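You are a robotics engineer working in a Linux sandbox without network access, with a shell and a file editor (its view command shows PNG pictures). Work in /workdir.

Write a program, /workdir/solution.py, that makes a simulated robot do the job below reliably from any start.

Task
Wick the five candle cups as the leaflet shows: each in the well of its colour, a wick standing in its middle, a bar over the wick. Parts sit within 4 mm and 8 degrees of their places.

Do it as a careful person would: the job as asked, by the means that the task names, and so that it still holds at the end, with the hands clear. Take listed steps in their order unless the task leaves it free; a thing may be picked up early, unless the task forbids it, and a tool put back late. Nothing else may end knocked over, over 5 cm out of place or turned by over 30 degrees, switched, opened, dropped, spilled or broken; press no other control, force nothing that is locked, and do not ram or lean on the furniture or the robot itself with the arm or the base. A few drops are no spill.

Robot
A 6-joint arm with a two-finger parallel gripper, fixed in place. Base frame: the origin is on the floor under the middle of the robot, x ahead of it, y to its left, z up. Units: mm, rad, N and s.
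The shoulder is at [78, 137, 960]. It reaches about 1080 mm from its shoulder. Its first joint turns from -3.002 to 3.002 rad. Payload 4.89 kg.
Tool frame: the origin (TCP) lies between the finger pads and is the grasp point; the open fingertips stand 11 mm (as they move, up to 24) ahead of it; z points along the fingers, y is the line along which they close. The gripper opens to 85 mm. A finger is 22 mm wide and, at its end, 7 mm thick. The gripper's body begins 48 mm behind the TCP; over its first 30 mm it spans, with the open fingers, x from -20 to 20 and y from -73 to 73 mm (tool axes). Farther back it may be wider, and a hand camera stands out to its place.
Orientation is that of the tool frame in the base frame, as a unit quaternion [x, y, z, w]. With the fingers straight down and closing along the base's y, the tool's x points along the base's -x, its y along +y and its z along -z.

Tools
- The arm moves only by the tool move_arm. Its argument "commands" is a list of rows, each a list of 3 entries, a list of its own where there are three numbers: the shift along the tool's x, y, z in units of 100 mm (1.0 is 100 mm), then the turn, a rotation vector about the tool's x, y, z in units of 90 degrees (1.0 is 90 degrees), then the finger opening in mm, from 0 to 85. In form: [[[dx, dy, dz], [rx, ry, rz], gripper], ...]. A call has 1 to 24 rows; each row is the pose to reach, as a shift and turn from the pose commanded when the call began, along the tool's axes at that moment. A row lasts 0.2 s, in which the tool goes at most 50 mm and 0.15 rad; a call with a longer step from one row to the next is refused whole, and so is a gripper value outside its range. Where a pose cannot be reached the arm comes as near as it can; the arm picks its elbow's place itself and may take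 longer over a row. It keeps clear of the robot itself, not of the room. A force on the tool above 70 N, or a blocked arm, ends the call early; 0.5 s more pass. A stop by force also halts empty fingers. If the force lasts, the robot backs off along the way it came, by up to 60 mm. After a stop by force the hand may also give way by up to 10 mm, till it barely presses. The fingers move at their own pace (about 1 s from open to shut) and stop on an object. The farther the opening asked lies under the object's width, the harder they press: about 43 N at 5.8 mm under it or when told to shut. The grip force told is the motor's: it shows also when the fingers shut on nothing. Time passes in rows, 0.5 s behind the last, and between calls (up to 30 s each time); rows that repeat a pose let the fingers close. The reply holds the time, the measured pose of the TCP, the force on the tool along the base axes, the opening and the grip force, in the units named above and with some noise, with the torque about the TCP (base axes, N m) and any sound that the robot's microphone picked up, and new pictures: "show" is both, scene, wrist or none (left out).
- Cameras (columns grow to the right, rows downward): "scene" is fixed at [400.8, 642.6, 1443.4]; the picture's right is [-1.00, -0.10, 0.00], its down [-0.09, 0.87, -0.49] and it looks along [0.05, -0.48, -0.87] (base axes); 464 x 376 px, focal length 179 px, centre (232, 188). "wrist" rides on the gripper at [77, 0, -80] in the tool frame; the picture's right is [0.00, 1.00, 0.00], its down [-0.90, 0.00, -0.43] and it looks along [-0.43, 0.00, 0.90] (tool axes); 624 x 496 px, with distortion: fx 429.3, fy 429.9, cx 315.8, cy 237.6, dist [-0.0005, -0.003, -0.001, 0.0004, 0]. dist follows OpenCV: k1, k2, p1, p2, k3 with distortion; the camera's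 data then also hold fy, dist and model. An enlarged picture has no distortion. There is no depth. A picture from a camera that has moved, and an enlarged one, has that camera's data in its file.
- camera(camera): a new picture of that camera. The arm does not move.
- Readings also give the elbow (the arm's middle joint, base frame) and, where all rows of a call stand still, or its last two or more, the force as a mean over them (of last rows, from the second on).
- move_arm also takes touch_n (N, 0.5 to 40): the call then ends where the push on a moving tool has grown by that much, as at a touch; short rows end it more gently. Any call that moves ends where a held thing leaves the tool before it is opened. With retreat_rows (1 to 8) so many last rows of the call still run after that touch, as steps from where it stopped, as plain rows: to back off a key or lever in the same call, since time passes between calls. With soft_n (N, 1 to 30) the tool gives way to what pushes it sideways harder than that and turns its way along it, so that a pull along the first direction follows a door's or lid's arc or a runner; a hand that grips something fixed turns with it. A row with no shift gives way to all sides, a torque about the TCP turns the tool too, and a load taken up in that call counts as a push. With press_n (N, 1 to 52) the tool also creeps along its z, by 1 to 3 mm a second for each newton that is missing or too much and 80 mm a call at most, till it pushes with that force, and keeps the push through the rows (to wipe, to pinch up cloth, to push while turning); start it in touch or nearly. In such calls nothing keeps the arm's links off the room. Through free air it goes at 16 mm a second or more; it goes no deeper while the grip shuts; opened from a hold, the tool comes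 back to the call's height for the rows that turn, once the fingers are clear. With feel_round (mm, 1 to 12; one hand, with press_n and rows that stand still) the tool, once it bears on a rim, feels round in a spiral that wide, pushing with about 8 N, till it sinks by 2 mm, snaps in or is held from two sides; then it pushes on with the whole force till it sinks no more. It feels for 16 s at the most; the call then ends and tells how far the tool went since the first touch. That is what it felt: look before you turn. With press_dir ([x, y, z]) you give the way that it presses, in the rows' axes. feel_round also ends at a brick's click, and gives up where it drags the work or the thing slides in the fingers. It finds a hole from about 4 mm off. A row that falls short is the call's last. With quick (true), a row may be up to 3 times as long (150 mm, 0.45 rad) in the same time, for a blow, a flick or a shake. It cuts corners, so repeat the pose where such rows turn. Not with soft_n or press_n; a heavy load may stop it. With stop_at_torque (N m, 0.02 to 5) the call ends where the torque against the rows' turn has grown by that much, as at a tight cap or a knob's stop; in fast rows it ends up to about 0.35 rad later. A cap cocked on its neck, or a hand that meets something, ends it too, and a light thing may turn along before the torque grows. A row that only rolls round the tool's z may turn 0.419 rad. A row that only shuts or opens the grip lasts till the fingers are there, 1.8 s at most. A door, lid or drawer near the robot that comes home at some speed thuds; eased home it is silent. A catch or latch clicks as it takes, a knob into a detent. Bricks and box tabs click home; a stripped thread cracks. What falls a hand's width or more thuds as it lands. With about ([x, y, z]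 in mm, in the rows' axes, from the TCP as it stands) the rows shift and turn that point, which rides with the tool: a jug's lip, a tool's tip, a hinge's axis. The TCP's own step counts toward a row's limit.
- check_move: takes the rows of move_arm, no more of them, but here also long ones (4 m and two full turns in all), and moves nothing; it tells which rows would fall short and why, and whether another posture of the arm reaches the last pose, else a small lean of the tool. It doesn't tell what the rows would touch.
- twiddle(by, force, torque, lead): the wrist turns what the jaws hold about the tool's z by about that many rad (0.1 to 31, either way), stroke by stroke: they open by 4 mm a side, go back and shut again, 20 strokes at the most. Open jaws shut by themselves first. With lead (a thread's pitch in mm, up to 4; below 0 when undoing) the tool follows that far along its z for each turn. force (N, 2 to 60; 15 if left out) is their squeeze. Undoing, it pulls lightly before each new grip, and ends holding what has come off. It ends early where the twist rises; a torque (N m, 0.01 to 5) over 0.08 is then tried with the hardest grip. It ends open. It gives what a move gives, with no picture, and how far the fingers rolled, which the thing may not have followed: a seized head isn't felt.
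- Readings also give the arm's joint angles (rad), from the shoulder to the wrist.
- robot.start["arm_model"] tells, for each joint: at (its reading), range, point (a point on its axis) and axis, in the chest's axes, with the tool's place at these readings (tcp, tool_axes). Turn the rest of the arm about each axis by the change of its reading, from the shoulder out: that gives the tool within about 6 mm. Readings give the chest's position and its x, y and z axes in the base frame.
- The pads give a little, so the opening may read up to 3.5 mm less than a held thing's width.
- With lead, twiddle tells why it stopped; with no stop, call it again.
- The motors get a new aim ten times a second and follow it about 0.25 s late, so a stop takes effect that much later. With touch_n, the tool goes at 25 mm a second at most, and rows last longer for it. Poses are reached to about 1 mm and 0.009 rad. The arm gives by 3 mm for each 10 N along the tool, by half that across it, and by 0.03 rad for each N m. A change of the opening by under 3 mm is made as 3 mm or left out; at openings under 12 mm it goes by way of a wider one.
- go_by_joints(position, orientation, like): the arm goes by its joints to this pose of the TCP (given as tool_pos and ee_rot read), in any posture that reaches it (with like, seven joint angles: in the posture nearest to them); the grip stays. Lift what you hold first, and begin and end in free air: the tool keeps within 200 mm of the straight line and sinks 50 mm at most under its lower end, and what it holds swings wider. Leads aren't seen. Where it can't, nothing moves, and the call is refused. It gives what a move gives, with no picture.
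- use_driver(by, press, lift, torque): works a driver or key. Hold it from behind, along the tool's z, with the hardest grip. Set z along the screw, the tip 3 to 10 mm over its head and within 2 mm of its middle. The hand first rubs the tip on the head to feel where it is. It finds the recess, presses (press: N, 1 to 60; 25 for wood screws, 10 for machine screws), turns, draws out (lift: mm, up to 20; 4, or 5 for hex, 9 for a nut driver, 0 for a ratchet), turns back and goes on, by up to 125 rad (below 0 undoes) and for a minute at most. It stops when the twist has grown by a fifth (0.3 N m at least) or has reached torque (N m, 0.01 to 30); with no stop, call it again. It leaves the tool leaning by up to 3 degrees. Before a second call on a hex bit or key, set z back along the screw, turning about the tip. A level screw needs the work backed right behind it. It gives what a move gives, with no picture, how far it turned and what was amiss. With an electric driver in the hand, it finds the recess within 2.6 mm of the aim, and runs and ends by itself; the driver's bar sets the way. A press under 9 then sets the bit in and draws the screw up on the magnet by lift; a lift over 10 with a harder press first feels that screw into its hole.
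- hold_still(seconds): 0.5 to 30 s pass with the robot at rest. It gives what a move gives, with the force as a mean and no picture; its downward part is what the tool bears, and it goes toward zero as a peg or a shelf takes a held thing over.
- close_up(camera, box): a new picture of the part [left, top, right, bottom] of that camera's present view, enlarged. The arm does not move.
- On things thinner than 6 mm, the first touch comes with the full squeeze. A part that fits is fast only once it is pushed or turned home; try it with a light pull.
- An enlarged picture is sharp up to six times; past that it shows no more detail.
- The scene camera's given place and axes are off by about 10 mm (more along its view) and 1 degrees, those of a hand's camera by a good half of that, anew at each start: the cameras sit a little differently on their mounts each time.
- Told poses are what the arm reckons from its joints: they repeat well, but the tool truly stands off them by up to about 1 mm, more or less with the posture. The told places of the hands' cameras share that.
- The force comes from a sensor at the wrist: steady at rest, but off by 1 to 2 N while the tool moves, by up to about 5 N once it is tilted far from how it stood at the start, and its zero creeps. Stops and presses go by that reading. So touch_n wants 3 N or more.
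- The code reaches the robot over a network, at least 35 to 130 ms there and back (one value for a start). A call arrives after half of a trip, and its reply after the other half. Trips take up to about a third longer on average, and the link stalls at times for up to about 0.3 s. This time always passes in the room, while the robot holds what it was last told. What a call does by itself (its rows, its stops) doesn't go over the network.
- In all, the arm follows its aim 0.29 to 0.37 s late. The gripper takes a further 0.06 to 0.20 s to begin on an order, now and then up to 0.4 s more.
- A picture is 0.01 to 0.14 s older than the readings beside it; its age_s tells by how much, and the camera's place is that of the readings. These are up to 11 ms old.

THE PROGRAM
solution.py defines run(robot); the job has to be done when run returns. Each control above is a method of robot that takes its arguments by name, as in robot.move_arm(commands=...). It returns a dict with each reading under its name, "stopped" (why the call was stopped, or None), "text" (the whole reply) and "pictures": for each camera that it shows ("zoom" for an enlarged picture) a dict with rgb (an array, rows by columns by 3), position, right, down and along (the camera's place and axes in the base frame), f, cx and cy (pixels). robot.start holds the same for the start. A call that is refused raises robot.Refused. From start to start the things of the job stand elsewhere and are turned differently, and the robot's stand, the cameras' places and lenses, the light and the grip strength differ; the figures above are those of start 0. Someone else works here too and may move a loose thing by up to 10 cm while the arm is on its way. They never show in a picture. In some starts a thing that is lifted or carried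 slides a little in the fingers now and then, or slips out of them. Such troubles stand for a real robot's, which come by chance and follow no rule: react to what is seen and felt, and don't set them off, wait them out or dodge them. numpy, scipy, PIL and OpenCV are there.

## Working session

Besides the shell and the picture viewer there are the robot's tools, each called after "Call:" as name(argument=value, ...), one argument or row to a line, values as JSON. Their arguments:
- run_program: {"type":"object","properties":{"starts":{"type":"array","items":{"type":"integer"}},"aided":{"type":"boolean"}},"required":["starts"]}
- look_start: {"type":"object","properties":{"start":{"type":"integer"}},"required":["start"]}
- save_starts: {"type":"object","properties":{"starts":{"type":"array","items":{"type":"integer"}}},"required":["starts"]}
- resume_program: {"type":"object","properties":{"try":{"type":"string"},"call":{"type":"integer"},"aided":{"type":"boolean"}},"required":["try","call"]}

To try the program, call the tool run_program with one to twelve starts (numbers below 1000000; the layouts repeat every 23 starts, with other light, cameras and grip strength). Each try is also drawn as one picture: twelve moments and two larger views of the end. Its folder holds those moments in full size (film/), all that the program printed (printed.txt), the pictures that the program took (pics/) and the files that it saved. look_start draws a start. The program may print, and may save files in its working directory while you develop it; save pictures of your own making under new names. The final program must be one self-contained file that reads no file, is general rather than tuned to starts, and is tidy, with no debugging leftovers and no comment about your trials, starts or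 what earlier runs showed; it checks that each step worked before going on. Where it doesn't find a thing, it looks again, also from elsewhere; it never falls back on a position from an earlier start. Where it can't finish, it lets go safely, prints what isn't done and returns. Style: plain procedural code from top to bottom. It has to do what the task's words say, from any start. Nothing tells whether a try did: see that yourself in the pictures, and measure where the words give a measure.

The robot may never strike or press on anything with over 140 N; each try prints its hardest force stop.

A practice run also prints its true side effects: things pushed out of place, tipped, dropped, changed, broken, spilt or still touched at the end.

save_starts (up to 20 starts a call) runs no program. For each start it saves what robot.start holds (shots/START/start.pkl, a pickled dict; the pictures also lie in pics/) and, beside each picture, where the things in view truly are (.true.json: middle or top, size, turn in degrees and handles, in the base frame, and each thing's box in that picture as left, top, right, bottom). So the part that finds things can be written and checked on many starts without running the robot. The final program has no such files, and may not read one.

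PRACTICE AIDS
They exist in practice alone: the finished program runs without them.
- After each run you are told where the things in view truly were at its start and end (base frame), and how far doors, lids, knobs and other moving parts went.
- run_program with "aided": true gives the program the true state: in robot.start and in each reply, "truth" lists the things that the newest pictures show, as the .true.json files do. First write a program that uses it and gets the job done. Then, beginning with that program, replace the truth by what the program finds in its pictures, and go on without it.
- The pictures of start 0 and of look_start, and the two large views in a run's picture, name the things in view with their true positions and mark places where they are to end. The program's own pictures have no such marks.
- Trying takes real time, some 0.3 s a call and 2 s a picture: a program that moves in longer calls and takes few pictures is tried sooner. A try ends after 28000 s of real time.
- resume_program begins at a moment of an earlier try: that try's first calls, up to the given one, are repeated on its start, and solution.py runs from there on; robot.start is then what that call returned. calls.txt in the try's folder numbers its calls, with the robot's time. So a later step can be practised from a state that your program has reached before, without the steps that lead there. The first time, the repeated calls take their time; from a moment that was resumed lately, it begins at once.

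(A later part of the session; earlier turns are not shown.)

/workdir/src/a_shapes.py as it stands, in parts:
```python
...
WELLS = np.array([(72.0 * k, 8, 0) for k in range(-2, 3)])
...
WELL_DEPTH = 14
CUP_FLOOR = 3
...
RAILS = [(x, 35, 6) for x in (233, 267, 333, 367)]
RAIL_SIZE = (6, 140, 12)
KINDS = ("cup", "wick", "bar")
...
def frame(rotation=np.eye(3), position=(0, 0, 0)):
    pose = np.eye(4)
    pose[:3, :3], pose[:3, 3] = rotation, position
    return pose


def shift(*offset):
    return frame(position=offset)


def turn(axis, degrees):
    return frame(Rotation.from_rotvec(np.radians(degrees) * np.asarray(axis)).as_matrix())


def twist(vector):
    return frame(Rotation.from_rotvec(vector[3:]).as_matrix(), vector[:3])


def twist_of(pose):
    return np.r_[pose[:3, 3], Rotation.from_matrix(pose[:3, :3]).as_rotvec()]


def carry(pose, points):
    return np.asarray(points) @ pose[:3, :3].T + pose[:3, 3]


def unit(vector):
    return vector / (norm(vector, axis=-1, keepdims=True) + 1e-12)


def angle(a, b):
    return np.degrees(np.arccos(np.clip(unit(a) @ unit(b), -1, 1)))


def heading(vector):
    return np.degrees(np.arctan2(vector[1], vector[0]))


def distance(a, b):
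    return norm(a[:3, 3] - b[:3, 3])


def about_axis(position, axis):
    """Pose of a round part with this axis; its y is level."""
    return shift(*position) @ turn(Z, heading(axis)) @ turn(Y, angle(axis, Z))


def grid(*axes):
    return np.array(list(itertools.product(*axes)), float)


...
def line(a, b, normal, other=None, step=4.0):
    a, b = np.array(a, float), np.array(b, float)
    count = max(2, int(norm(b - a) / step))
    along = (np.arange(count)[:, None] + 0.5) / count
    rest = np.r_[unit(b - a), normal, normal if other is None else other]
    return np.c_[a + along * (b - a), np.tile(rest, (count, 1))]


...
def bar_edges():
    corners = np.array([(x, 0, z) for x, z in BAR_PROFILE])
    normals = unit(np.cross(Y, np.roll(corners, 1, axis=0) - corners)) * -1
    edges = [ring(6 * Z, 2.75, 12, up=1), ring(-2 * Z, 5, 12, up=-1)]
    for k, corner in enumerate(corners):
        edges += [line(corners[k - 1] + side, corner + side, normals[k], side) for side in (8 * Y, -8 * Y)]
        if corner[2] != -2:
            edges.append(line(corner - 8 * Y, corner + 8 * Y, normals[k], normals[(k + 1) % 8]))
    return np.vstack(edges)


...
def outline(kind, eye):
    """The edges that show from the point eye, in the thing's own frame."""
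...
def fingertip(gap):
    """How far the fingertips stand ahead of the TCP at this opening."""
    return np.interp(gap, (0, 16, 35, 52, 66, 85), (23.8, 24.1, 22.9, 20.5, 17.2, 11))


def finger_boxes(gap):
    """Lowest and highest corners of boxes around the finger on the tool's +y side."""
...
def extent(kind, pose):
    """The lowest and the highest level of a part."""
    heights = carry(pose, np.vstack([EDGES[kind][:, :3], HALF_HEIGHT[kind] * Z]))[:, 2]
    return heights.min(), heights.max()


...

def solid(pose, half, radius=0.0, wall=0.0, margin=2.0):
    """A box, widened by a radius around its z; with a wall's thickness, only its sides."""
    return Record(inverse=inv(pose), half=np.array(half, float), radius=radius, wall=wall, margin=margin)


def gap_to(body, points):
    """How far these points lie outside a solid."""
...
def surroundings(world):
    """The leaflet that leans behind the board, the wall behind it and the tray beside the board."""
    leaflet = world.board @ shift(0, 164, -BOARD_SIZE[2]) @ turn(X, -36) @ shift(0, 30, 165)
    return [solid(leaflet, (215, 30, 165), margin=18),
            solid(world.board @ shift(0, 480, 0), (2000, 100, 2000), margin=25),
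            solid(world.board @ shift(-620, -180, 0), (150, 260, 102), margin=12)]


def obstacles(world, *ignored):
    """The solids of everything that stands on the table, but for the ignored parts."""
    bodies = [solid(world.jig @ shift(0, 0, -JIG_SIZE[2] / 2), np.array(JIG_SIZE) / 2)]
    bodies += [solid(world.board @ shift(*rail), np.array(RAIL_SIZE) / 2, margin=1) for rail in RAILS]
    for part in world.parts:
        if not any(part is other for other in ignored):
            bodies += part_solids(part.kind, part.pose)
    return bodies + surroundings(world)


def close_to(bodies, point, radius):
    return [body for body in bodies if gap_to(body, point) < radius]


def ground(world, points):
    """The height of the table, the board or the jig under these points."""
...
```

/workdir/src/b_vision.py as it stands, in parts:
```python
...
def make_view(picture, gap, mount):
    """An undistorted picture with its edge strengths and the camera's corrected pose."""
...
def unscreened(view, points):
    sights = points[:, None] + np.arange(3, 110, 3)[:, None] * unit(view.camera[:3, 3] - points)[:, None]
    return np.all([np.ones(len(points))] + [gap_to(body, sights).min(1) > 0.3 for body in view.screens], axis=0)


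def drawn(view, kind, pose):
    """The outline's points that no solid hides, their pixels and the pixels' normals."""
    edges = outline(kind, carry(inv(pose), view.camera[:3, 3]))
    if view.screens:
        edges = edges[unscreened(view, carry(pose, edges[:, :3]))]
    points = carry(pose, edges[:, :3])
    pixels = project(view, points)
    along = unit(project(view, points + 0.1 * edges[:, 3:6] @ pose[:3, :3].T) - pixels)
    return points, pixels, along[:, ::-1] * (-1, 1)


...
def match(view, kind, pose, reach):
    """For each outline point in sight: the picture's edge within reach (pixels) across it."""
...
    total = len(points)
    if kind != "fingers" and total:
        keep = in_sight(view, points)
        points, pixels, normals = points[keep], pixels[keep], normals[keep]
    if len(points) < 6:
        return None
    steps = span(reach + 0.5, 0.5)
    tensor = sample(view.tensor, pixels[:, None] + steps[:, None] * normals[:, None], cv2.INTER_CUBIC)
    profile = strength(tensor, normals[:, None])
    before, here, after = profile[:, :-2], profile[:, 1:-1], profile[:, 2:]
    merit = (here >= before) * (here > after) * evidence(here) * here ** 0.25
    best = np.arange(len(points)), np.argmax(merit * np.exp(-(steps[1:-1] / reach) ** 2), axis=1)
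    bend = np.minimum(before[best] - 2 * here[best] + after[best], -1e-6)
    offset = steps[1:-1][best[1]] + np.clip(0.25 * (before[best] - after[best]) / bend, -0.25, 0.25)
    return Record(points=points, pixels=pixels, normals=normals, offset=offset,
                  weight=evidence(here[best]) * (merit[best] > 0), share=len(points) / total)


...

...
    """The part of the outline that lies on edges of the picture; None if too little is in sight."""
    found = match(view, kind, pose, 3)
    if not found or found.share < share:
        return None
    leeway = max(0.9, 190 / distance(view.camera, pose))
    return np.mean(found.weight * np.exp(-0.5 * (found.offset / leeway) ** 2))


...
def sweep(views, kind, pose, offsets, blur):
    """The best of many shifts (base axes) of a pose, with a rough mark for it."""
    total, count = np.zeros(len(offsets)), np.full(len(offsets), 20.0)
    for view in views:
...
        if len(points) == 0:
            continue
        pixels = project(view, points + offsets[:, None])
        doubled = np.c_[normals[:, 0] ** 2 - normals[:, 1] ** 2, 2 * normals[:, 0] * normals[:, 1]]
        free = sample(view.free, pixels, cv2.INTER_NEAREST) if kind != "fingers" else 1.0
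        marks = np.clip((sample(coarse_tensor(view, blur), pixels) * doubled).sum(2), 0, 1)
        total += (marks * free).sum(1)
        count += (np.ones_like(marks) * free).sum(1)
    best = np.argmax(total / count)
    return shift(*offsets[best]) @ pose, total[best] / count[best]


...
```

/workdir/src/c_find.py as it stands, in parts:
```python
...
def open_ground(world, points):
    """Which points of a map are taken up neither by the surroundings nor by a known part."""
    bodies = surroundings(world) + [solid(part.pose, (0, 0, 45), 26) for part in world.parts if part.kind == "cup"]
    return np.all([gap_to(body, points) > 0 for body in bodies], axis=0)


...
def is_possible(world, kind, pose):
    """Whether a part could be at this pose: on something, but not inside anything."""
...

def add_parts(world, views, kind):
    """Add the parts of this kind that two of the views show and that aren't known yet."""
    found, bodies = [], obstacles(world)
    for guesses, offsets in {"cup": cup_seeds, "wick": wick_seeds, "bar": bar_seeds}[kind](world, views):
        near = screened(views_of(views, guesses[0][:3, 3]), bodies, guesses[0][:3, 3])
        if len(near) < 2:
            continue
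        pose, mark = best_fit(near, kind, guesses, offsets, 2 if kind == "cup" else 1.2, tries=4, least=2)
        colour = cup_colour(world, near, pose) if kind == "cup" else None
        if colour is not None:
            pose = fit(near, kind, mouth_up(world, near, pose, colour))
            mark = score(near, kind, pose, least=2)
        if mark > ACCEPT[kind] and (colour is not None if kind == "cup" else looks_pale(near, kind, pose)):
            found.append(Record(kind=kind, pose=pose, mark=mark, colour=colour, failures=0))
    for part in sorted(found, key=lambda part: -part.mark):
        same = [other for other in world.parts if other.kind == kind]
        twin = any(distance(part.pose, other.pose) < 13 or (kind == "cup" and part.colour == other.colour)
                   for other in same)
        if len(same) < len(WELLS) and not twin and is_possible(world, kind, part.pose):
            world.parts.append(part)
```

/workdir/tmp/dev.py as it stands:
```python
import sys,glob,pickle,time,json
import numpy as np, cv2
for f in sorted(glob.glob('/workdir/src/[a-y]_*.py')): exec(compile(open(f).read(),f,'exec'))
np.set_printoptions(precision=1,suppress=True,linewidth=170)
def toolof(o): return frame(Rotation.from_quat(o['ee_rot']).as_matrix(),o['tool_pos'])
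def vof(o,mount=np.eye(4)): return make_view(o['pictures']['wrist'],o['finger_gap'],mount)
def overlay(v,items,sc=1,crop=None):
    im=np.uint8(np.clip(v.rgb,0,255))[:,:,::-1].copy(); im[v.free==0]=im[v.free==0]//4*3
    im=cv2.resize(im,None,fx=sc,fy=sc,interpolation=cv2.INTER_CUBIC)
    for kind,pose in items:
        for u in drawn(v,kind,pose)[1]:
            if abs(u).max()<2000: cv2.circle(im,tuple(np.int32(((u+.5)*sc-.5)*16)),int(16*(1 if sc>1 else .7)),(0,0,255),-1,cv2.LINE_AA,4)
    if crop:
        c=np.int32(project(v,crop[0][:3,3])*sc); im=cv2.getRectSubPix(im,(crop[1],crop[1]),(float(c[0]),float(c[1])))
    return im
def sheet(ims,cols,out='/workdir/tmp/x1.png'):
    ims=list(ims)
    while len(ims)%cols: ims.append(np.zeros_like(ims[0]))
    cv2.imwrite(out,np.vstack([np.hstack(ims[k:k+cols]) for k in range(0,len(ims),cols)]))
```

```bash
cd /workdir
python - <<'E'
b=open('src/b_vision.py').read()
b=b.replace('''    """The outline's points that no solid hides, their pixels and the pixels' normals."""
    edges = outline(kind, carry(inv(pose), view.camera[:3, 3]))
    if view.screens:
        edges = edges[unscreened(view, carry(pose, edges[:, :3]))]
''','''    """The outline's points that no solid hides, their pixels and normals, and the count of all."""
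    edges = outline(kind, carry(inv(pose), view.camera[:3, 3]))
    total = len(edges)
    if view.screens:
        edges = edges[unscreened(view, carry(pose, edges[:, :3]))]
''').replace("return points, pixels, along[:, ::-1] * (-1, 1)","return points, pixels, along[:, ::-1] * (-1, 1), total")
b=b.replace('''    points, pixels, normals = drawn(view, kind, pose)
    total = len(points)
    if kind != "fingers" and total:''','''    points, pixels, normals, total = drawn(view, kind, pose)
    if kind != "fingers" and len(points):''')
b=b.replace("points, _, normals = drawn(view, kind, pose)","points, _, normals, _ = drawn(view, kind, pose)")
b=b.replace('''def agreement(view, kind, pose, share=0.5):''','''def agreement(view, kind, pose):''').replace("found.share < share:",'found.share < (0.42 if kind == "bar" else 0.25):')
open('src/b_vision.py','w').write(b)
E
cat > src/d_motion.py <<'E'

# ---------------------------------------------------------------- the arm's reach and the room around the hand

ARM_REACH = 815
ROLL_LIMIT = 2.9
TRAVEL_HEIGHT = 88


class Trouble(Exception):
    """A step didn't go as expected."""


def wrist_joints(world, position, pointing):
    """The middles of the wrist's three joints for this place and direction of the tool."""
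    third = position - 242 * pointing
    x, y, _ = third - world.shoulder
    swing = np.arctan2(y, x) - np.arcsin(min(1, 133.5 / np.hypot(x, y)))
    side = np.array([-np.sin(swing), np.cos(swing), 0])
    second = third - 100 * unit(np.cross(pointing, side))
    return second - 133.5 * side, second, third


def reach_left(world, tool):
    return ARM_REACH - norm(wrist_joints(world, tool[:3, 3], tool[:3, 2])[0] - world.shoulder)


def roll_of(world, tool):
    """The angle of the arm's last joint at this pose."""
    _, second, third = wrist_joints(world, tool[:3, 3], tool[:3, 2])
    x, y, _ = (third - second) @ tool[:3, :3]
    return np.arctan2(y, -x)


def rolled(world, position, pointing, roll):
    """The tool's pose with this place, direction and angle of the last joint."""
    _, second, third = wrist_joints(world, position, pointing)
    y = np.cross(third - second, pointing) / 100
    return frame(np.c_[np.cross(y, pointing), y, pointing], position) @ turn(Z, np.degrees(roll))


def pointing_down(yaw, pitch=0):
    return turn(Z, yaw) @ turn(Y, 180 + pitch)


def lean(tool):
    return angle(tool[:3, 2], -Z)


def way_out(tool):
    """The steepest direction in which the hand can leave without brushing what lies between the pads."""
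    return unit(Z - tool[2, 1] * tool[:3, 1])


def backed_off(tool, height):
    return shift(*way_out(tool) * height / way_out(tool)[2]) @ tool


@lru_cache(maxsize=None)
def hand_balls(gap):
    """Balls (place in the tool's frame, radius) that make up the fingers, the body and the camera."""
    def filled(low, high, step, radius):
        points = grid(*[np.linspace(a, b, int(np.ceil((b - a) / step)) + 1) for a, b in zip(low, high)])
        return np.c_[points, np.full(len(points), radius)]

    finger = np.vstack([filled(*box, step, radius)
                        for box, step, radius in zip(finger_boxes(gap), (4, 6, 8, 11), (0, 0, 1, 3))])
    camera = filled((-16, -16, -18), (16, 16, -4), 11, 10)
    camera[:, :3] = carry(frame(CAMERA_AXES, CAMERA_PLACE), camera[:, :3])
    return np.vstack([finger, finger * (1, -1, 1, 1), camera, filled((-16, -40, -80), (16, 40, -54), 11, 6),
                      filled((30, 0, -120), (70, 0, -110), 20, 20), filled((0, 0, -200), (0, 0, -115), 20, 46)])


def arm_balls(world, tool, gap):
    balls = hand_balls(round(gap))
    first, second, third = wrist_joints(world, tool[:3, 3], tool[:3, 2])
    wrist = np.vstack([np.linspace(third - 20 * tool[:3, 2], second, 4), np.linspace(second, first, 5)])
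    return np.vstack([carry(tool, balls[:, :3]), wrist]), np.r_[balls[:, 3], np.full(len(wrist), 66)]


def room(world, bodies, tool, gap):
    """How far the hand stays from these solids, beyond their margins; below 0 if it cuts the ground."""
    points, radii = arm_balls(world, tool, gap)
    if (points[:, 2] - radii - ground(world, points)).min() < 0:
        return -1
    gaps = [np.inf]
    for body in bodies:
        near = gap_to(body, points[::8]) - radii[::8] < 60
        if near.any() or body.margin > 10:
            gaps.append((gap_to(body, points) - radii).min() - body.margin)
    return min(gaps)


def underside(world, tool):
    """The level of the lowest point of the hand and of what it holds."""
    points, radii = arm_balls(world, tool, world.opening)
    level = (points[:, 2] - radii).min()
    return min(level, extent(world.held.kind, tool @ world.in_hand)[0]) if world.held else level


# ---------------------------------------------------------------- moving

def take_reply(world, reply):
    """Note the readings; with a picture, give its view. The camera's pose is the finer reading."""
    world.reply, world.gap, view = reply, reply["finger_gap"], None
    world.tool = frame(Rotation.from_quat(reply["ee_rot"]).as_matrix(), reply["tool_pos"] + world.offset)
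    if "wrist" in (reply.get("pictures") or {}):
        view = make_view(reply["pictures"]["wrist"], world.gap, world.mount)
        world.offset = view.tool[:3, 3] - reply["tool_pos"]
        world.tool = view.tool
    return view


def in_steps(start, poses, step):
    """The poses with as many more between them as the limits of a row ask for."""
    path = []
    for pose in poses:
        change = twist_of(inv(start) @ pose)
        count = int(max(norm(change[:3]) / step, norm(change[3:]) / 0.14)) + 1
        path += [start @ twist(change * (k + 1) / count) for k in range(count)]
        start = pose
    return path


def move(world, poses, step=45, picture=False, **options):
    """Go through the poses, or until a call is stopped; gives the view from the end if asked."""
    view, done = None, 0
    while done < len(poses):
        rows, last = [], world.tool
        while done < len(poses) and len(rows) < 24:
            path = in_steps(last, [poses[done]], step)
            if len(rows) + len(path) <= 24:
                done += 1
            rows += path[:24 - len(rows)]
            last = rows[-1]
        changes = [twist_of(inv(world.tool) @ pose) for pose in rows]
        commands = [[list(change[:3] / 100), list(change[3:] / (np.pi / 2)), world.opening] for change in changes]
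        show = {"show": "wrist"} if picture and done == len(poses) else {}
        view = take_reply(world, world.robot.move_arm(commands=commands, **options, **show))
        if world.reply["stopped"]:
            break
    return view


def move_freely(world, poses, step=45, picture=False):
    """Move where nothing should be met; before a picture, let the arm come to rest."""
    view = move(world, poses + poses[-1:] * (2 if picture else 0), step, picture)
    if world.reply["stopped"]:
        raise Trouble(world.reply["stopped"])
    return view


def feel_down(world, poses, force):
    """Move until something is touched, and tell by how much the last pose's height was missed."""
    move(world, poses, step=20, touch_n=force)
    return world.tool[2, 3] - poses[-1][2, 3]


def set_opening(world, opening):
    world.opening = float(np.clip(opening, 0, 85))
    move(world, [world.tool])


def aloft(world, tool):
    """The pose, raised if need be until the hand and its load pass over everything on the table."""
    return backed_off(tool, max(0, world.jig[2, 3] + TRAVEL_HEIGHT - underside(world, tool)))


def swing(world, start, end):
    """Poses from one to another, with the last joint turning within its range."""
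    rolls = roll_of(world, start), roll_of(world, end)
    count = int(max(distance(start, end) / 43, abs(rolls[1] - rolls[0]) / 0.125,
                    angle(start[:3, 2], end[:3, 2]) / 7)) + 1
    return [rolled(world, start[:3, 3] * (1 - k) + end[:3, 3] * k, unit(start[:3, 2] * (1 - k) + end[:3, 2] * k),
                   rolls[0] * (1 - k) + rolls[1] * k) for k in np.arange(1, count + 1) / count]


def travel(world, goal, picture=False):
    """Go up, across and down to a pose; by way of the room before the board if the direct way is barred."""
    start, end = aloft(world, world.tool), aloft(world, goal)
    middle = carry(world.board, (np.clip(carry(inv(world.board), (start + end)[:3, 3] / 2)[0], -150, 150), -120, 160))
    hub = rolled(world, middle, -Z, (roll_of(world, start) + roll_of(world, end)) / 2)
    for stops in ([start, end], [start, hub, end]):
        path = [aloft(world, pose) for a, b in zip(stops, stops[1:]) for pose in swing(world, a, b)]
        if all(reach_left(world, pose) > 2 and room(world, surroundings(world), pose, world.opening) > -5
               for pose in path):
            break
    rise = [start, start] if distance(start, world.tool) > 5 else []
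    sink = [end, goal] if distance(end, goal) > 1 else []
    return move_freely(world, rise + path + sink, picture=picture)
E
cat > src/e_plan.py <<'E'

# ---------------------------------------------------------------- choosing how to take and set down a part

def grip(base, tip, pitch, width, cost):
    """A hold in a part's frame: the fingertips' middle at `tip`, the hand pitched about the closing line."""
    pose = base @ shift(*tip) @ pointing_down(0, pitch) @ shift(0, 0, -fingertip(width))
    return [Record(pose=pose, width=width, opening=min(width + play, 85), cost=cost + extra)
            for play, extra in ((18, 0), (9, 6))]


@lru_cache(maxsize=None)
def grips(kind):
    options, same = [], np.eye(4)
    for pitch in (0, 15, -15, 25, -25, 35, -35, 45, -45, 60, -60, 90, -90, 120, -120, 135, -135, 150, -150, 180):
        sine, cosine = np.sin(np.radians(pitch)), np.cos(np.radians(pitch))
        pointing = -np.array([sine, 0, cosine])
        if kind == "cup":
            options += grip(same, 13.5 * cosine * Z + 10 * pointing, pitch, 52, 0)
        elif kind == "wick" and abs(pitch) <= 35:
            options += grip(same, 25 * Z, pitch, 3.5, 0)
        elif kind == "bar":
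            depth = 8.5 - 8 * abs(sine) - 6 * abs(cosine)
            options += grip(turn(Z, 90), depth * pointing, pitch, 66, 5)
            if abs(pitch) <= 45:
                for x in (0, 16, -16):
                    tip = (x, 0, (-2.5 if pitch else -0.8) + 11 * abs(sine))
                    options += grip(same, tip, pitch, 16, abs(x) / 3)
                    for side in (90, -90):
                        options += grip(shift(0, 0, 2) @ turn(X, side), tip, pitch, 8, 15 + abs(x) / 3)
        if kind == "wick" and -90 <= pitch <= -25:
            options += grip(same, (4.3 - 11 * cosine, 0, -2), pitch, 3.5, 10)
    return sorted(options, key=lambda option: option.cost + (lean(option.pose) / 20) ** 2)


def turned(kind, pose):
    """The poses that look the same as this one."""
    return [pose @ turn(Z, yaw) for yaw in range(0, 360, 180 if kind == "bar" else 10)]


def easiest(world, bodies, poses, hold, bound):
    """Among these poses of a part, the one that the hand holds most easily, with its cost."""
    options = []
    for extra, pose in poses:
        tool = pose @ hold.pose
        cost = extra + (lean(tool) / 10) ** 2
        if cost < bound and lean(tool) < 67 and abs(tool[2, 1]) < 0.65:
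            spare = min(reach_left(world, tool), reach_left(world, backed_off(tool, 125)))
            roll = roll_of(world, tool)
            if spare > 8 and abs(roll) < ROLL_LIMIT:
                options.append((cost + max(0, 40 - spare) / 5 + 0.6 * abs(roll + 0.5), len(options), pose, tool))
    best = bound, None
    for cost, _, pose, tool in sorted(options):
        if cost >= best[0]:
            break
        least = np.inf
        for height, gap in ((0, hold.opening), (0, hold.width), (25, hold.opening), (55, hold.opening)):
            least = min(least, room(world, bodies, backed_off(tool, height), gap))
            if least < 0:
                break
        if least >= 0 and cost + max(0, 8 - least) ** 2 / 3 < best[0]:
            best = cost + max(0, 8 - least) ** 2 / 3, pose
    return best


def seat(world, kind, well):
    """Where a part of this kind belongs at a well."""
    if kind == "cup":
        return world.jig @ shift(*WELLS[well]) @ shift(0, 0, 27.5 - WELL_DEPTH)
    cup = shift(*seated(world, "cup", well).pose[:3, 3]) @ frame(world.jig[:3, :3])
    return cup @ shift(0, 0, CUP_FLOOR + 12.5) if kind == "wick" else cup @ shift(0, 0, 29.5) @ turn(Z, 90)


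def seated(world, kind, well):
    """The part that sits rightly at this well, on those that come before it, or None."""
    if not all(seated(world, earlier, well) for earlier in KINDS[:KINDS.index(kind)][-1:]):
        return None
    place = seat(world, kind, well)
    for part in world.parts:
        if part.kind == kind and distance(part.pose, place) < 3.5 and angle(part.pose[:3, 2], Z) < 6:
            skew = angle(part.pose[:3, 0], place[:3, 0]) if kind == "bar" else 0
            if min(skew, 180 - skew) < 6 and (kind != "cup" or part.colour == well):
                return part
    return None


def resting(world, kind, spot, attitude):
    """The pose of a part in this attitude a little above a spot on the board."""
    pose = world.board @ shift(*spot) @ attitude
    return shift(0, 0, world.board[2, 3] - extent(kind, pose)[0] + (4 if kind == "bar" else 1)) @ pose


def free_spot(world, part):
    """The spot on the board that is farthest from all else, where a part can be set down for a new hold."""
    spots, bodies = grid(range(-240, 121, 30), (-85, -55, -25), [0]), obstacles(world, part)
    points = carry(world.board, spots + 15 * Z)
    free = np.min([gap_to(body, points) for body in bodies], axis=0)
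    return spots[np.argmax(np.minimum(free, 130) - 0.03 * norm(points - part.pose[:3, 3], axis=1))]


def destinations(world, part, well):
    """Groups of poses to bring a part to, the best first: its seat, upright on the board, lying on the board."""
    kind = part.kind
    if well is not None:
        yield True, [(0, pose) for pose in turned(kind, seat(world, kind, well))]
    spot = free_spot(world, part)
    tilts = [(0, turn(X, 0))] + {"bar": [(6, turn(X, 25)), (6, turn(X, -25))],
                                 "cup": [(12, turn(Y, 15)), (12, turn(Y, -15))], "wick": []}[kind]
    headings = (90, 270, 60, 120, 240, 300, 0, 180) if kind == "bar" else range(0, 360, 30)
    yield False, [(cost, resting(world, kind, spot, turn(Z, yaw) @ tilt)) for cost, tilt in tilts for yaw in headings]
    over = {"bar": [turn(Z, 90) @ turn(X, 90), turn(Z, 90) @ turn(X, -90)],
            "cup": [turn(Y, 90), turn(Y, -90)], "wick": [turn(Y, 96), turn(Y, -96)]}[kind]
    yield False, [(0, resting(world, kind, spot, turn(Z, yaw) @ lying)) for lying in over for yaw in (0, 180)]


def plan(world, part, well):
    """The easiest way to bring a part to a well, or else to where it is easier to take; or None."""
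    wick = seated(world, "wick", well) if part.kind == "bar" and well is not None else None
    here = close_to(obstacles(world, part), part.pose[:3, 3], 380)
    start = part.pose if part.kind == "bar" else about_axis(part.pose[:3, 3], part.pose[:3, 2])
    starts = [(0, pose) for pose in turned(part.kind, start)]
    for final, goals in destinations(world, part, well):
        there = close_to(obstacles(world, part, wick), goals[0][1][:3, 3], 380)
        best = Record(cost=150, hold=None)
        for hold in grips(part.kind):
            put_cost, goal = easiest(world, there, goals, hold, best.cost - hold.cost)
            if goal is not None:
                pick_cost, pose = easiest(world, here, starts, hold, best.cost - hold.cost - put_cost)
                if pose is not None:
                    best = Record(cost=hold.cost + put_cost + pick_cost, hold=hold, part=part, start=pose,
                                  goal=goal, well=well if final else None)
        if best.hold:
            return best
    return None
E
cat > tmp/t5.py <<'E'
exec(open('tmp/dev.py').read())
cal=pickle.load(open('tmp/cal.pkl','rb'))
for s in map(int,sys.argv[1:] or cal):
    m,j,b,col=cal[s]; world=Record(jig=j,board=b,colours=col,parts=[],shoulder=np.array([60,0,960.]))
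    try: world.parts=pickle.load(open(f'tmp/parts{s}.pkl','rb'))
    except Exception:
        vs=[vof(pickle.load(open(f'runs/007_start{s}/v{k}.pkl','rb')),m) for k in range(9)]
        for k in KINDS: add_parts(world,vs,k)
        pickle.dump(world.parts,open(f'tmp/parts{s}.pkl','wb'))
    for kind in KINDS:
        for w,p in enumerate([p for p in world.parts if p.kind==kind]):
            well=p.colour if kind=='cup' else w
            for it in range(3):
                t=time.time(); P=plan(world,p,well)
                if P is None: print(s,kind,'NONE',p.pose[:3,3],p.mark); p.pose=seat(world,kind,well); break
                a,g=P.start@P.hold.pose,P.goal@P.hold.pose
                if P.cost>6 or time.time()-t>2: print(s,kind,p.pose[:3,3],'t%d'%angle(p.pose[:3,2],Z),'well',P.well,'cost %.0f w %d/%d'%(P.cost,P.hold.width,P.hold.opening),'pick lean %d roll %.1f reach %d'%(lean(a),roll_of(world,a),reach_left(world,a)),'put lean %d roll %.1f'%(lean(g),roll_of(world,g)),'%.1fs'%(time.time()-t))
                if P.well is not None: p.pose=P.goal; break
                p.pose=P.goal if angle(P.goal[:3,2],Z)>40 else shift(*P.goal[:2,3],749+HALF_HEIGHT[kind])@turn(Z,heading(P.goal[:3,0]))
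o=pickle.load(open('runs/007_start12/v5.pkl','rb')); T=toolof(o); print(roll_of(world,T),o['joint angles'],abs(rolled(world,T[:3,3],T[:3,2],roll_of(world,T))-T).max())
E
python tmp/t5.py
```

```text
0 bar [654.5 670.7 762.5] t0 well 0 cost 16 w 66/84 pick lean 15 roll -0.9 reach 79 put lean 15 roll -2.1 0.2s
0 bar [638.6 709.8 754.3] t1 well None cost 40 w 16/25 pick lean 14 roll -2.5 reach 45 put lean 15 roll -0.4 1.1s
0 bar [494.6 501.  755. ] t0 well 1 cost 10 w 66/84 pick lean 0 roll -2.0 reach 262 put lean 0 roll 1.0 0.1s
0 bar [653.7 581.9 762.3] t1 well 2 cost 9 w 66/84 pick lean 1 roll -1.0 reach 98 put lean 0 roll 0.9 0.1s
0 bar [754.6 572.3 762.6] t15 well 3 cost 12 w 66/84 pick lean 15 roll -1.1 reach 64 put lean 0 roll 0.9 0.1s
0 bar NONE [508.7 747.3 750.8] 0.6175159790801725
1 bar [675.6 627.6 762.2] t1 well None cost 35 w 16/25 pick lean 15 roll 0.2 reach 124 put lean 15 roll -0.2 1.1s
1 bar [365.6 551.6 755. ] t0 well 0 cost 10 w 66/84 pick lean 0 roll -1.8 reach 296 put lean 0 roll 0.9 0.1s
1 bar [536.9 612.3 762.1] t0 well None cost 19 w 16/34 pick lean 15 roll 0.3 reach 226 put lean 15 roll -0.3 1.0s
1 bar [395.6 551.6 755. ] t0 well 1 cost 10 w 66/84 pick lean 0 roll -1.8 reach 280 put lean 0 roll 1.0 0.1s
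1 bar [637.2 754.6 754.4] t1 well None cost 24 w 16/34 pick lean 24 roll 1.0 reach 32 put lean 25 roll -0.3 1.0s
1 bar [395.6 551.6 755. ] t0 well 2 cost 10 w 66/84 pick lean 0 roll -1.8 reach 280 put lean 0 roll 1.0 0.2s
1 bar [635.8 687.5 762.3] t15 well 3 cost 25 w 66/75 pick lean 17 roll -0.7 reach 22 put lean 15 roll -1.9 0.4s
1 bar [563.8 758.4 754.3] t1 well None cost 10 w 16/34 pick lean 15 roll -0.4 reach 63 put lean 15 roll -0.2 0.8s
1 bar [395.6 551.6 755. ] t0 well 4 cost 10 w 66/84 pick lean 0 roll -1.8 reach 280 put lean 0 roll -1.9 0.1s
12 wick [429.7 374.2 745.9] t95 well None cost 58 w 3/21 pick lean 50 roll 1.8 reach 529 put lean 45 roll -0.2 1.2s
12 bar NONE [628.4 696.8 758.3] 0.772768382785992
12 bar [504.5 619.6 762.7] t1 well 1 cost 9 w 66/84 pick lean 1 roll -0.8 reach 169 put lean 0 roll -1.9 0.1s
12 bar [504.5 570.6 762.2] t10 well 2 cost 10 w 66/84 pick lean 10 roll -0.9 reach 237 put lean 0 roll -2.0 0.1s
12 bar [572.  739.7 751.1] t10 well 3 cost 12 w 66/84 pick lean 11 roll -0.5 reach 70 put lean 15 roll 1.1 0.2s
12 bar [633.9 564.5 761.3] t8 well 4 cost 13 w 66/84 pick lean 8 roll -1.6 reach 77 put lean 0 roll 0.9 0.2s
14 bar [356.2 619.5 762.3] t2 well 0 cost 9 w 66/84 pick lean 2 roll -0.6 reach 248 put lean 0 roll -1.6 0.1s
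14 bar [483.4 592.2 761.3] t10 well 1 cost 14 w 66/84 pick lean 10 roll -0.9 reach 165 put lean 0 roll -1.7 0.2s
14 bar [286.  562.5 754.4] t2 well 2 cost 11 w 66/84 pick lean 2 roll -1.4 reach 326 put lean 0 roll -1.8 0.1s
14 bar [342.3 699.5 756.5] t89 well None cost 39 w 8/17 pick lean 0 roll -2.5 reach 161 put lean 0 roll -0.5 2.0s
14 bar [195.8 499.7 761.3] t89 well 3 cost 52 w 66/84 pick lean 55 roll 0.5 reach 288 put lean 35 roll -2.2 0.4s
14 bar [461.1 732.2 750.3] t8 well 4 cost 41 w 66/75 pick lean 8 roll -1.6 reach 51 put lean 0 roll -2.0 0.4s
17 bar [683.5 542.7 761.6] t17 well 0 cost 22 w 66/75 pick lean 12 roll -0.8 reach 121 put lean 15 roll -1.9 0.3s
17 bar [625.8 606.7 762.4] t13 well None cost 14 w 16/34 pick lean 1 roll 0.7 reach 104 put lean 15 roll -0.4 0.9s
17 bar [413.8 491.1 755. ] t0 well 1 cost 10 w 66/84 pick lean 0 roll -1.9 reach 321 put lean 0 roll -2.1 0.1s
17 bar [704.5 609.5 762.6] t0 well 2 cost 14 w 66/84 pick lean 15 roll -1.0 reach 82 put lean 15 roll 1.1 0.2s
17 bar [652.7 705.  754. ] t1 well 3 cost 32 w 66/84 pick lean 15 roll -1.1 reach 36 put lean 15 roll 1.0 0.4s
17 bar [534.8 575.  754.9] t2 well 4 cost 20 w 16/34 pick lean 2 roll -1.5 reach 189 put lean 0 roll -0.7 0.3s
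20 wick [572.8 377.  746.6] t95 well None cost 57 w 3/21 pick lean 50 roll 1.6 reach 382 put lean 45 roll -0.4 1.1s
20 bar NONE [384.5 747.  750.6] 0.7807951363148355
20 bar [685.7 606.5 760.2] t10 well None cost 9 w 16/34 pick lean 6 roll 0.3 reach 66 put lean 15 roll -0.4 0.7s
20 bar [495.4 499.7 755. ] t0 well 1 cost 10 w 66/84 pick lean 0 roll -2.0 reach 263 put lean 0 roll 1.0 0.3s
20 bar NONE [292.1 747.4 749.6] 0.7578203544665312
20 bar NONE [795.6 682.2 760.4] 0.7562919928464114
20 bar [755.5 569.6 762. ] t1 well 4 cost 14 w 66/84 pick lean 16 roll -1.1 reach 69 put lean 15 roll 0.8 0.1s
-0.9136884909264841 [0.644, 0.379, 0.0, 1.473, 1.693, 1.773, -0.915] 1.020961093445294e-12
```

```bash
cd /workdir
python - <<'E'
def sub(path,*pairs):
    s=open(path).read()
    for a,b in pairs:
        assert a in s,(path,a)
        s=s.replace(a,b)
    open(path,'w').write(s)
open('tmp/ed.py','w').write('''def sub(path,*pairs):
    path='/workdir/src/'+path
    s=open(path).read()
    for a,b in pairs:
        assert a in s,(path,a)
        s=s.replace(a,b)
    open(path,'w').write(s)
''')
sub('src/a_shapes.py',
('normals[k], side) for side in (8 * Y, -8 * Y)]','normals[k], side, step=6)\n                  for side in (8 * Y, -8 * Y)]'),
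('normals[k], normals[(k + 1) % 8]))','normals[k], normals[(k + 1) % 8], step=2.5))'),
('''def solid(pose, half, radius=0.0, wall=0.0, margin=2.0):
    """A box, widened by a radius around its z; with a wall's thickness, only its sides."""
    return Record(inverse=inv(pose), half=np.array(half, float), radius=radius, wall=wall, margin=margin)
''','''def solid(pose, half, radius=0.0, wall=0.0, margin=1.5, comfort=8.0):
    """A box, widened by a radius around its z; with a wall's thickness, only its sides.

    The hand has to stay `margin` away from it, and would rather stay `comfort` farther.
    """
    return Record(inverse=inv(pose), half=np.array(half, float), radius=radius, wall=wall,
                  margin=margin, comfort=comfort)
'''),
('np.array(RAIL_SIZE) / 2, margin=1) for rail in RAILS]','np.array(RAIL_SIZE) / 2, margin=1, comfort=4)\n               for rail in RAILS]'))
sub('src/c_find.py',
('''    return np.all([gap_to(body, points) > 0 for body in bodies], axis=0)''','''    return np.all([gap_to(body, points) > body.margin for body in bodies], axis=0)'''),
('''        same = [other for other in world.parts if other.kind == kind]
        twin = any(distance(part.pose, other.pose) < 13 or (kind == "cup" and part.colour == other.colour)
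                   for other in same)
        if len(same) < len(WELLS) and not twin and is_possible(world, kind, part.pose):
            world.parts.append(part)
''','''        same = [other for other in world.parts if other.kind == kind]
        twins = [other for other in same if kind == "cup" and other.colour == part.colour]
        wanted = not twins and len(same) < len(WELLS)
        if ((wanted or part.mark > 0.68) and all(distance(part.pose, other.pose) > 13 for other in same)
                and not any(twin is other for twin in twins for other in found)
                and is_possible(world, kind, part.pose)):
            forget(world, *twins)
            world.parts.append(part)
'''),
('''def add_parts(''','''def forget(world, *parts):
    world.parts = [other for other in world.parts if not any(other is part for part in parts)]


def add_parts('''))
sub('src/d_motion.py',
('''def room(world, bodies, tool, gap):
    """How far the hand stays from these solids, beyond their margins; below 0 if it cuts the ground."""
    points, radii = arm_balls(world, tool, gap)
    if (points[:, 2] - radii - ground(world, points)).min() < 0:
        return -1
    gaps = [np.inf]
    for body in bodies:
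        near = gap_to(body, points[::8]) - radii[::8] < 60
        if near.any() or body.margin > 10:
            gaps.append((gap_to(body, points) - radii).min() - body.margin)
    return min(gaps)
''','''def crowding(world, bodies, tool, gap):
    """A cost for how near the hand comes to these solids; infinite if it meets one or the ground."""
    points, radii = arm_balls(world, tool, gap)
    if (points[:, 2] - radii - ground(world, points)).min() < 0:
        return np.inf
    cost = 0
    for body in bodies:
        if body.margin > 10 or (gap_to(body, points[::7]) - radii[::7]).min() < 50:
            spare = (gap_to(body, points) - radii).min() - body.margin
            if spare < 0:
                return np.inf
            cost = max(cost, max(0, body.comfort - spare) ** 2 / 3)
    return cost
'''),
("room(world, surroundings(world), pose, world.opening) > -5","crowding(world, surroundings(world), pose, world.opening) < np.inf"))
E
cat > src/e_plan.py <<'E'

# ---------------------------------------------------------------- choosing how to take and set down a part

def grip(base, tip, pitch, width, cost, skew=0):
    """Holds in a part's frame: the fingertips' middle at `tip`, the hand pitched about the closing line.

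    A skewed hold comes down rolled about the part's x; the closing fingers then turn the part true.
    """
    pose = base @ shift(*tip) @ pointing_down(0, pitch) @ shift(0, 0, -fingertip(width))
    return [Record(pose=pose, approach=turn(X, skew) @ pose, width=width, opening=min(width + play, 85),
                   cost=cost + extra) for play, extra in ((18, 0), (9, 6))]


def bar_grips(pitch, sine, cosine):
    """Holds by the ends, across the width and across the thickness."""
    holds, pointing, sideways = [], -np.array([sine, 0, cosine]), np.array([-cosine, 0, sine])
    for (overlap, cost), x in itertools.product(((8.5, 4), (6.5, 10)), (0, 6, -6)):
        depth = overlap - 8 * abs(sine) - 6 * abs(cosine)
        holds += grip(turn(Z, 90), depth * pointing + x * sideways, pitch, 66, cost + abs(x))
    for x in (0, 16, -16) if abs(pitch) <= 45 else ():
        tip = np.array((x, 0, (-2.5 if pitch else -0.8) + 11 * abs(sine)))
        holds += grip(np.eye(4), tip, pitch, 16, abs(x) / 3)
        for sign in (1, -1):
            holds += grip(np.eye(4), tip - Z, pitch, 16, 15 + abs(x) / 3, skew=15 * sign)
            holds += grip(np.eye(4), tip - 2 * Z, pitch, 16, 25 + abs(x) / 3, skew=30 * sign)
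            holds += grip(shift(0, 0, 2) @ turn(X, 90 * sign), tip, pitch, 8, 15 + abs(x) / 3)
    return holds


@lru_cache(maxsize=None)
def grips(kind):
    holds = []
    for pitch in (0, 15, -15, 25, -25, 35, -35, 45, -45, 60, -60, 90, -90, 120, -120, 135, -135, 150, -150, 180):
        sine, cosine = np.sin(np.radians(pitch)), np.cos(np.radians(pitch))
        if kind == "bar":
            holds += bar_grips(pitch, sine, cosine)
        if kind == "cup":
            holds += grip(np.eye(4), (-10 * sine, 0, 3.5 * cosine), pitch, 52, 0)
        if kind == "wick" and abs(pitch) <= 35:
            holds += grip(np.eye(4), 25 * Z, pitch, 3.5, 0)
        if kind == "wick" and -90 <= pitch <= -25:
            holds += grip(np.eye(4), (4.3 - 11 * cosine, 0, -2), pitch, 3.5, 10)
    return sorted(holds, key=lambda hold: hold.cost + (lean(hold.pose) / 15) ** 2)


def turned(kind, pose):
    """The poses that look the same as this one."""
    return [pose @ turn(Z, yaw) for yaw in range(0, 360, 180 if kind == "bar" else 10)]


def easiest(world, bodies, poses, hand, hold, bound):
    """Among (cost, pose) of a part, the one that is easiest for the hand at `hand` in the part's frame."""
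    options = []
    for extra, pose in poses:
        tool = pose @ hand
        cost = extra + (lean(tool) / 10) ** 2
        if cost < bound and lean(tool) < 67 and abs(tool[2, 1]) < 0.65:
            spare = min(reach_left(world, tool), reach_left(world, backed_off(tool, 125)))
            roll = roll_of(world, tool)
            if spare > 8 and abs(roll) < ROLL_LIMIT:
                options.append((cost + max(0, 40 - spare) / 5 + 0.6 * abs(roll + 0.5), len(options), pose))
    best = bound, None
    for cost, _, pose in sorted(options):
        tight = 0
        for height, gap in ((0, hold.opening), (0, hold.width), (25, hold.opening), (55, hold.opening)):
            if cost + tight < best[0]:
                tight = max(tight, crowding(world, bodies, backed_off(pose @ hand, height), gap))
        if cost + tight < best[0]:
            best = cost + tight, pose
    return best


def seat(world, kind, well):
    """Where a part of this kind belongs at a well."""
    if kind == "cup":
        return world.jig @ shift(*WELLS[well]) @ shift(0, 0, 27.5 - WELL_DEPTH)
    cup = seat(world, "cup", well)
    return cup @ shift(0, 0, CUP_FLOOR + 12.5) if kind == "wick" else cup @ shift(0, 0, 29.5) @ turn(Z, 90)


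def seated(world, kind, well):
    """The part that sits rightly at this well, or None."""
    place = seat(world, kind, well)
    for part in world.parts:
        if part.kind == kind and distance(part.pose, place) < 3.5 and angle(part.pose[:3, 2], Z) < 6:
            skew = angle(part.pose[:3, 0], place[:3, 0]) if kind == "bar" else 0
            if min(skew, 180 - skew) < 6 and (kind != "cup" or part.colour == well):
                return part
    return None


def resting(world, kind, spot, attitude):
    """The pose of a part in this attitude a little above a spot on the board."""
    pose = world.board @ shift(*spot) @ attitude
    return shift(0, 0, world.board[2, 3] - extent(kind, pose)[0] + (4 if kind == "bar" else 1)) @ pose


def free_spot(world, part):
    """The spot on the board that is farthest from all else, where a part can be set down for a new hold."""
    spots, bodies = grid(range(-240, 121, 30), (-85, -55, -25), [0]), obstacles(world, part)
    points = carry(world.board, spots + 15 * Z)
    free = np.min([gap_to(body, points) for body in bodies], axis=0)
    return spots[np.argmax(np.minimum(free, 130) - 0.03 * norm(points - part.pose[:3, 3], axis=1))]


def destinations(world, part, well):
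    """Where a part may be brought, the best first: to its seat, upright on the board, lying on the board.

    Each is given as the well (or None), the poses with their costs, and the solids around them.
    """
    kind = part.kind
    if well is not None:
        place, under = seat(world, kind, well), [seated(world, other, well) for other in KINDS[:KINDS.index(kind)]]
        rim = [solid(seat(world, "cup", well), (0, 0, 27.5), 26, wall=3.7, margin=0.3, comfort=0)] if under else []
        yield (well, [(0, pose) for pose in turned(kind, place)],
               close_to(obstacles(world, part, *under), place[:3, 3], 380) + rim)
    spot = free_spot(world, part)
    bodies = close_to(obstacles(world, part), carry(world.board, spot), 380)
    tilts = [(0, turn(X, 0))] + {"bar": [(6, turn(X, 25)), (6, turn(X, -25))],
                                 "cup": [(12, turn(Y, 15)), (12, turn(Y, -15))], "wick": []}[kind]
    headings = (90, 270, 60, 120, 240, 300, 0, 180) if kind == "bar" else range(0, 360, 30)
    yield None, [(cost, resting(world, kind, spot, turn(Z, yaw) @ tilt))
                 for cost, tilt in tilts for yaw in headings], bodies
    over = {"bar": [turn(Z, 90) @ turn(X, 90), turn(Z, 90) @ turn(X, -90)],
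            "cup": [turn(Y, 90), turn(Y, -90)], "wick": [turn(Y, 96), turn(Y, -96)]}[kind]
    yield None, [(0, resting(world, kind, spot, turn(Z, yaw) @ lying)) for lying in over for yaw in (0, 180)], bodies


def plan_pick(world, part, well):
    """The easiest hold that brings a part to a well, or else to where it is easier to take; or None."""
    here = close_to(obstacles(world, part), part.pose[:3, 3], 380)
    start = part.pose if part.kind == "bar" else about_axis(part.pose[:3, 3], part.pose[:3, 2])
    starts = [(0, pose) for pose in turned(part.kind, start)]
    for target, goals, there in destinations(world, part, well):
        best = Record(cost=150, hold=None)
        for hold in grips(part.kind):
            put_cost, goal = easiest(world, there, goals, hold.pose, hold, best.cost - hold.cost)
            if goal is not None:
                cost, pose = easiest(world, here, starts, hold.approach, hold, best.cost - hold.cost - put_cost)
                if pose is not None:
                    best = Record(cost=hold.cost + put_cost + cost, hold=hold, tool=pose @ hold.approach,
                                  goal=goal, well=target)
        if best.hold:
            return best
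    return None


def plan_put(world, well):
    """The well (or None) and the pose to bring the held part to, as it now sits in the hand."""
    for target, goals, there in destinations(world, world.held, well):
        _, goal = easiest(world, there, goals, inv(world.in_hand), world.hold, 150)
        if goal is not None:
            return target, goal
    return None, None
E
sed -i 's/P=plan(world/P=plan_pick(world/; s/a,g=P.start@P.hold.pose,/a,g=P.tool,/' tmp/t5.py; rm tmp/parts*.pkl; python tmp/t5.py
```

```text
0 bar [654.6 670.7 762.5] t0 well 0 cost 7 w 16/34 pick lean 15 roll -2.4 reach 73 put lean 15 roll -0.4 0.1s
0 bar [638.6 709.7 754.4] t1 well 1 cost 38 w 16/25 pick lean 14 roll -2.5 reach 45 put lean 15 roll -0.5 1.4s
1 bar [675.6 627.6 762.2] t1 well 0 cost 21 w 16/25 pick lean 15 roll 0.2 reach 125 put lean 15 roll -0.7 0.5s
1 bar [637.1 754.4 754.5] t0 well 1 cost 23 w 16/34 pick lean 24 roll 1.0 reach 31 put lean 25 roll -0.7 0.5s
1 bar [635.8 687.5 762.2] t15 well 2 cost 9 w 16/34 pick lean 15 roll 0.8 reach 87 put lean 0 roll -0.5 0.1s
1 bar [536.9 612.3 762. ] t0 well 3 cost 11 w 16/34 pick lean 15 roll 0.3 reach 227 put lean 15 roll -0.5 0.2s
1 bar [563.8 758.4 754.3] t1 well 4 cost 10 w 16/34 pick lean 15 roll -0.4 reach 64 put lean 15 roll -0.4 0.1s
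12 wick [429.7 374.2 745.9] t95 well None cost 58 w 3/21 pick lean 50 roll 1.8 reach 529 put lean 45 roll -0.2 0.8s
12 bar [628.4 696.6 758.3] t32 well 0 cost 30 w 66/84 pick lean 2 roll -0.7 reach 27 put lean 35 roll 1.5 1.0s
12 bar [572.1 739.7 751.1] t10 well 3 cost 9 w 66/84 pick lean 11 roll -0.5 reach 70 put lean 15 roll 1.1 0.1s
12 bar [634.1 564.5 761.3] t8 well 4 cost 7 w 66/84 pick lean 8 roll -1.6 reach 78 put lean 0 roll 0.9 0.1s
14 bar [483.3 592.2 761.4] t10 well 1 cost 6 w 66/84 pick lean 10 roll -0.9 reach 164 put lean 0 roll -1.7 0.1s
14 bar [342.3 699.4 756.6] t89 well None cost 29 w 8/17 pick lean 0 roll -2.5 reach 160 put lean 0 roll -0.5 6.1s
14 bar [195.8 499.7 761.3] t89 well 3 cost 48 w 66/84 pick lean 55 roll 0.5 reach 288 put lean 35 roll -2.2 1.7s
14 bar [461.1 732.2 750.3] t7 well 4 cost 6 w 16/34 pick lean 7 roll 0.0 reach 66 put lean 0 roll -0.5 0.1s
17 bar [683.4 542.7 761.6] t17 well 0 cost 8 w 16/34 pick lean 12 roll 0.6 reach 130 put lean 15 roll -0.4 0.1s
17 bar [625.8 606.6 762.5] t13 well 1 cost 8 w 16/34 pick lean 1 roll 0.7 reach 85 put lean 15 roll -0.5 0.1s
17 bar [704.5 609.4 762.7] t0 well 2 cost 6 w 16/34 pick lean 14 roll 0.6 reach 84 put lean 15 roll -0.6 0.1s
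20 wick [572.8 377.  746.6] t95 well None cost 57 w 3/21 pick lean 50 roll 1.6 reach 382 put lean 45 roll -0.4 0.6s
20 bar [755.6 569.4 762.4] t1 well 1 cost 7 w 16/34 pick lean 15 roll 0.6 reach 80 put lean 15 roll -0.6 0.1s
20 bar [685.7 606.3 760.5] t9 well 2 cost 9 w 16/34 pick lean 6 roll 0.3 reach 66 put lean 15 roll -0.7 0.1s
20 bar [795.6 682.2 760.4] t8 well 3 cost 51 w 16/25 pick lean 29 roll 1.0 reach 16 put lean 35 roll -0.8 1.5s
20 bar [718.1 688.9 754.9] t2 well 4 cost 17 w 66/84 pick lean 17 roll 0.7 reach 22 put lean 15 roll 0.8 0.3s
-0.9136884909264841 [0.644, 0.379, 0.0, 1.473, 1.693, 1.773, -0.915] 1.020961093445294e-12
```

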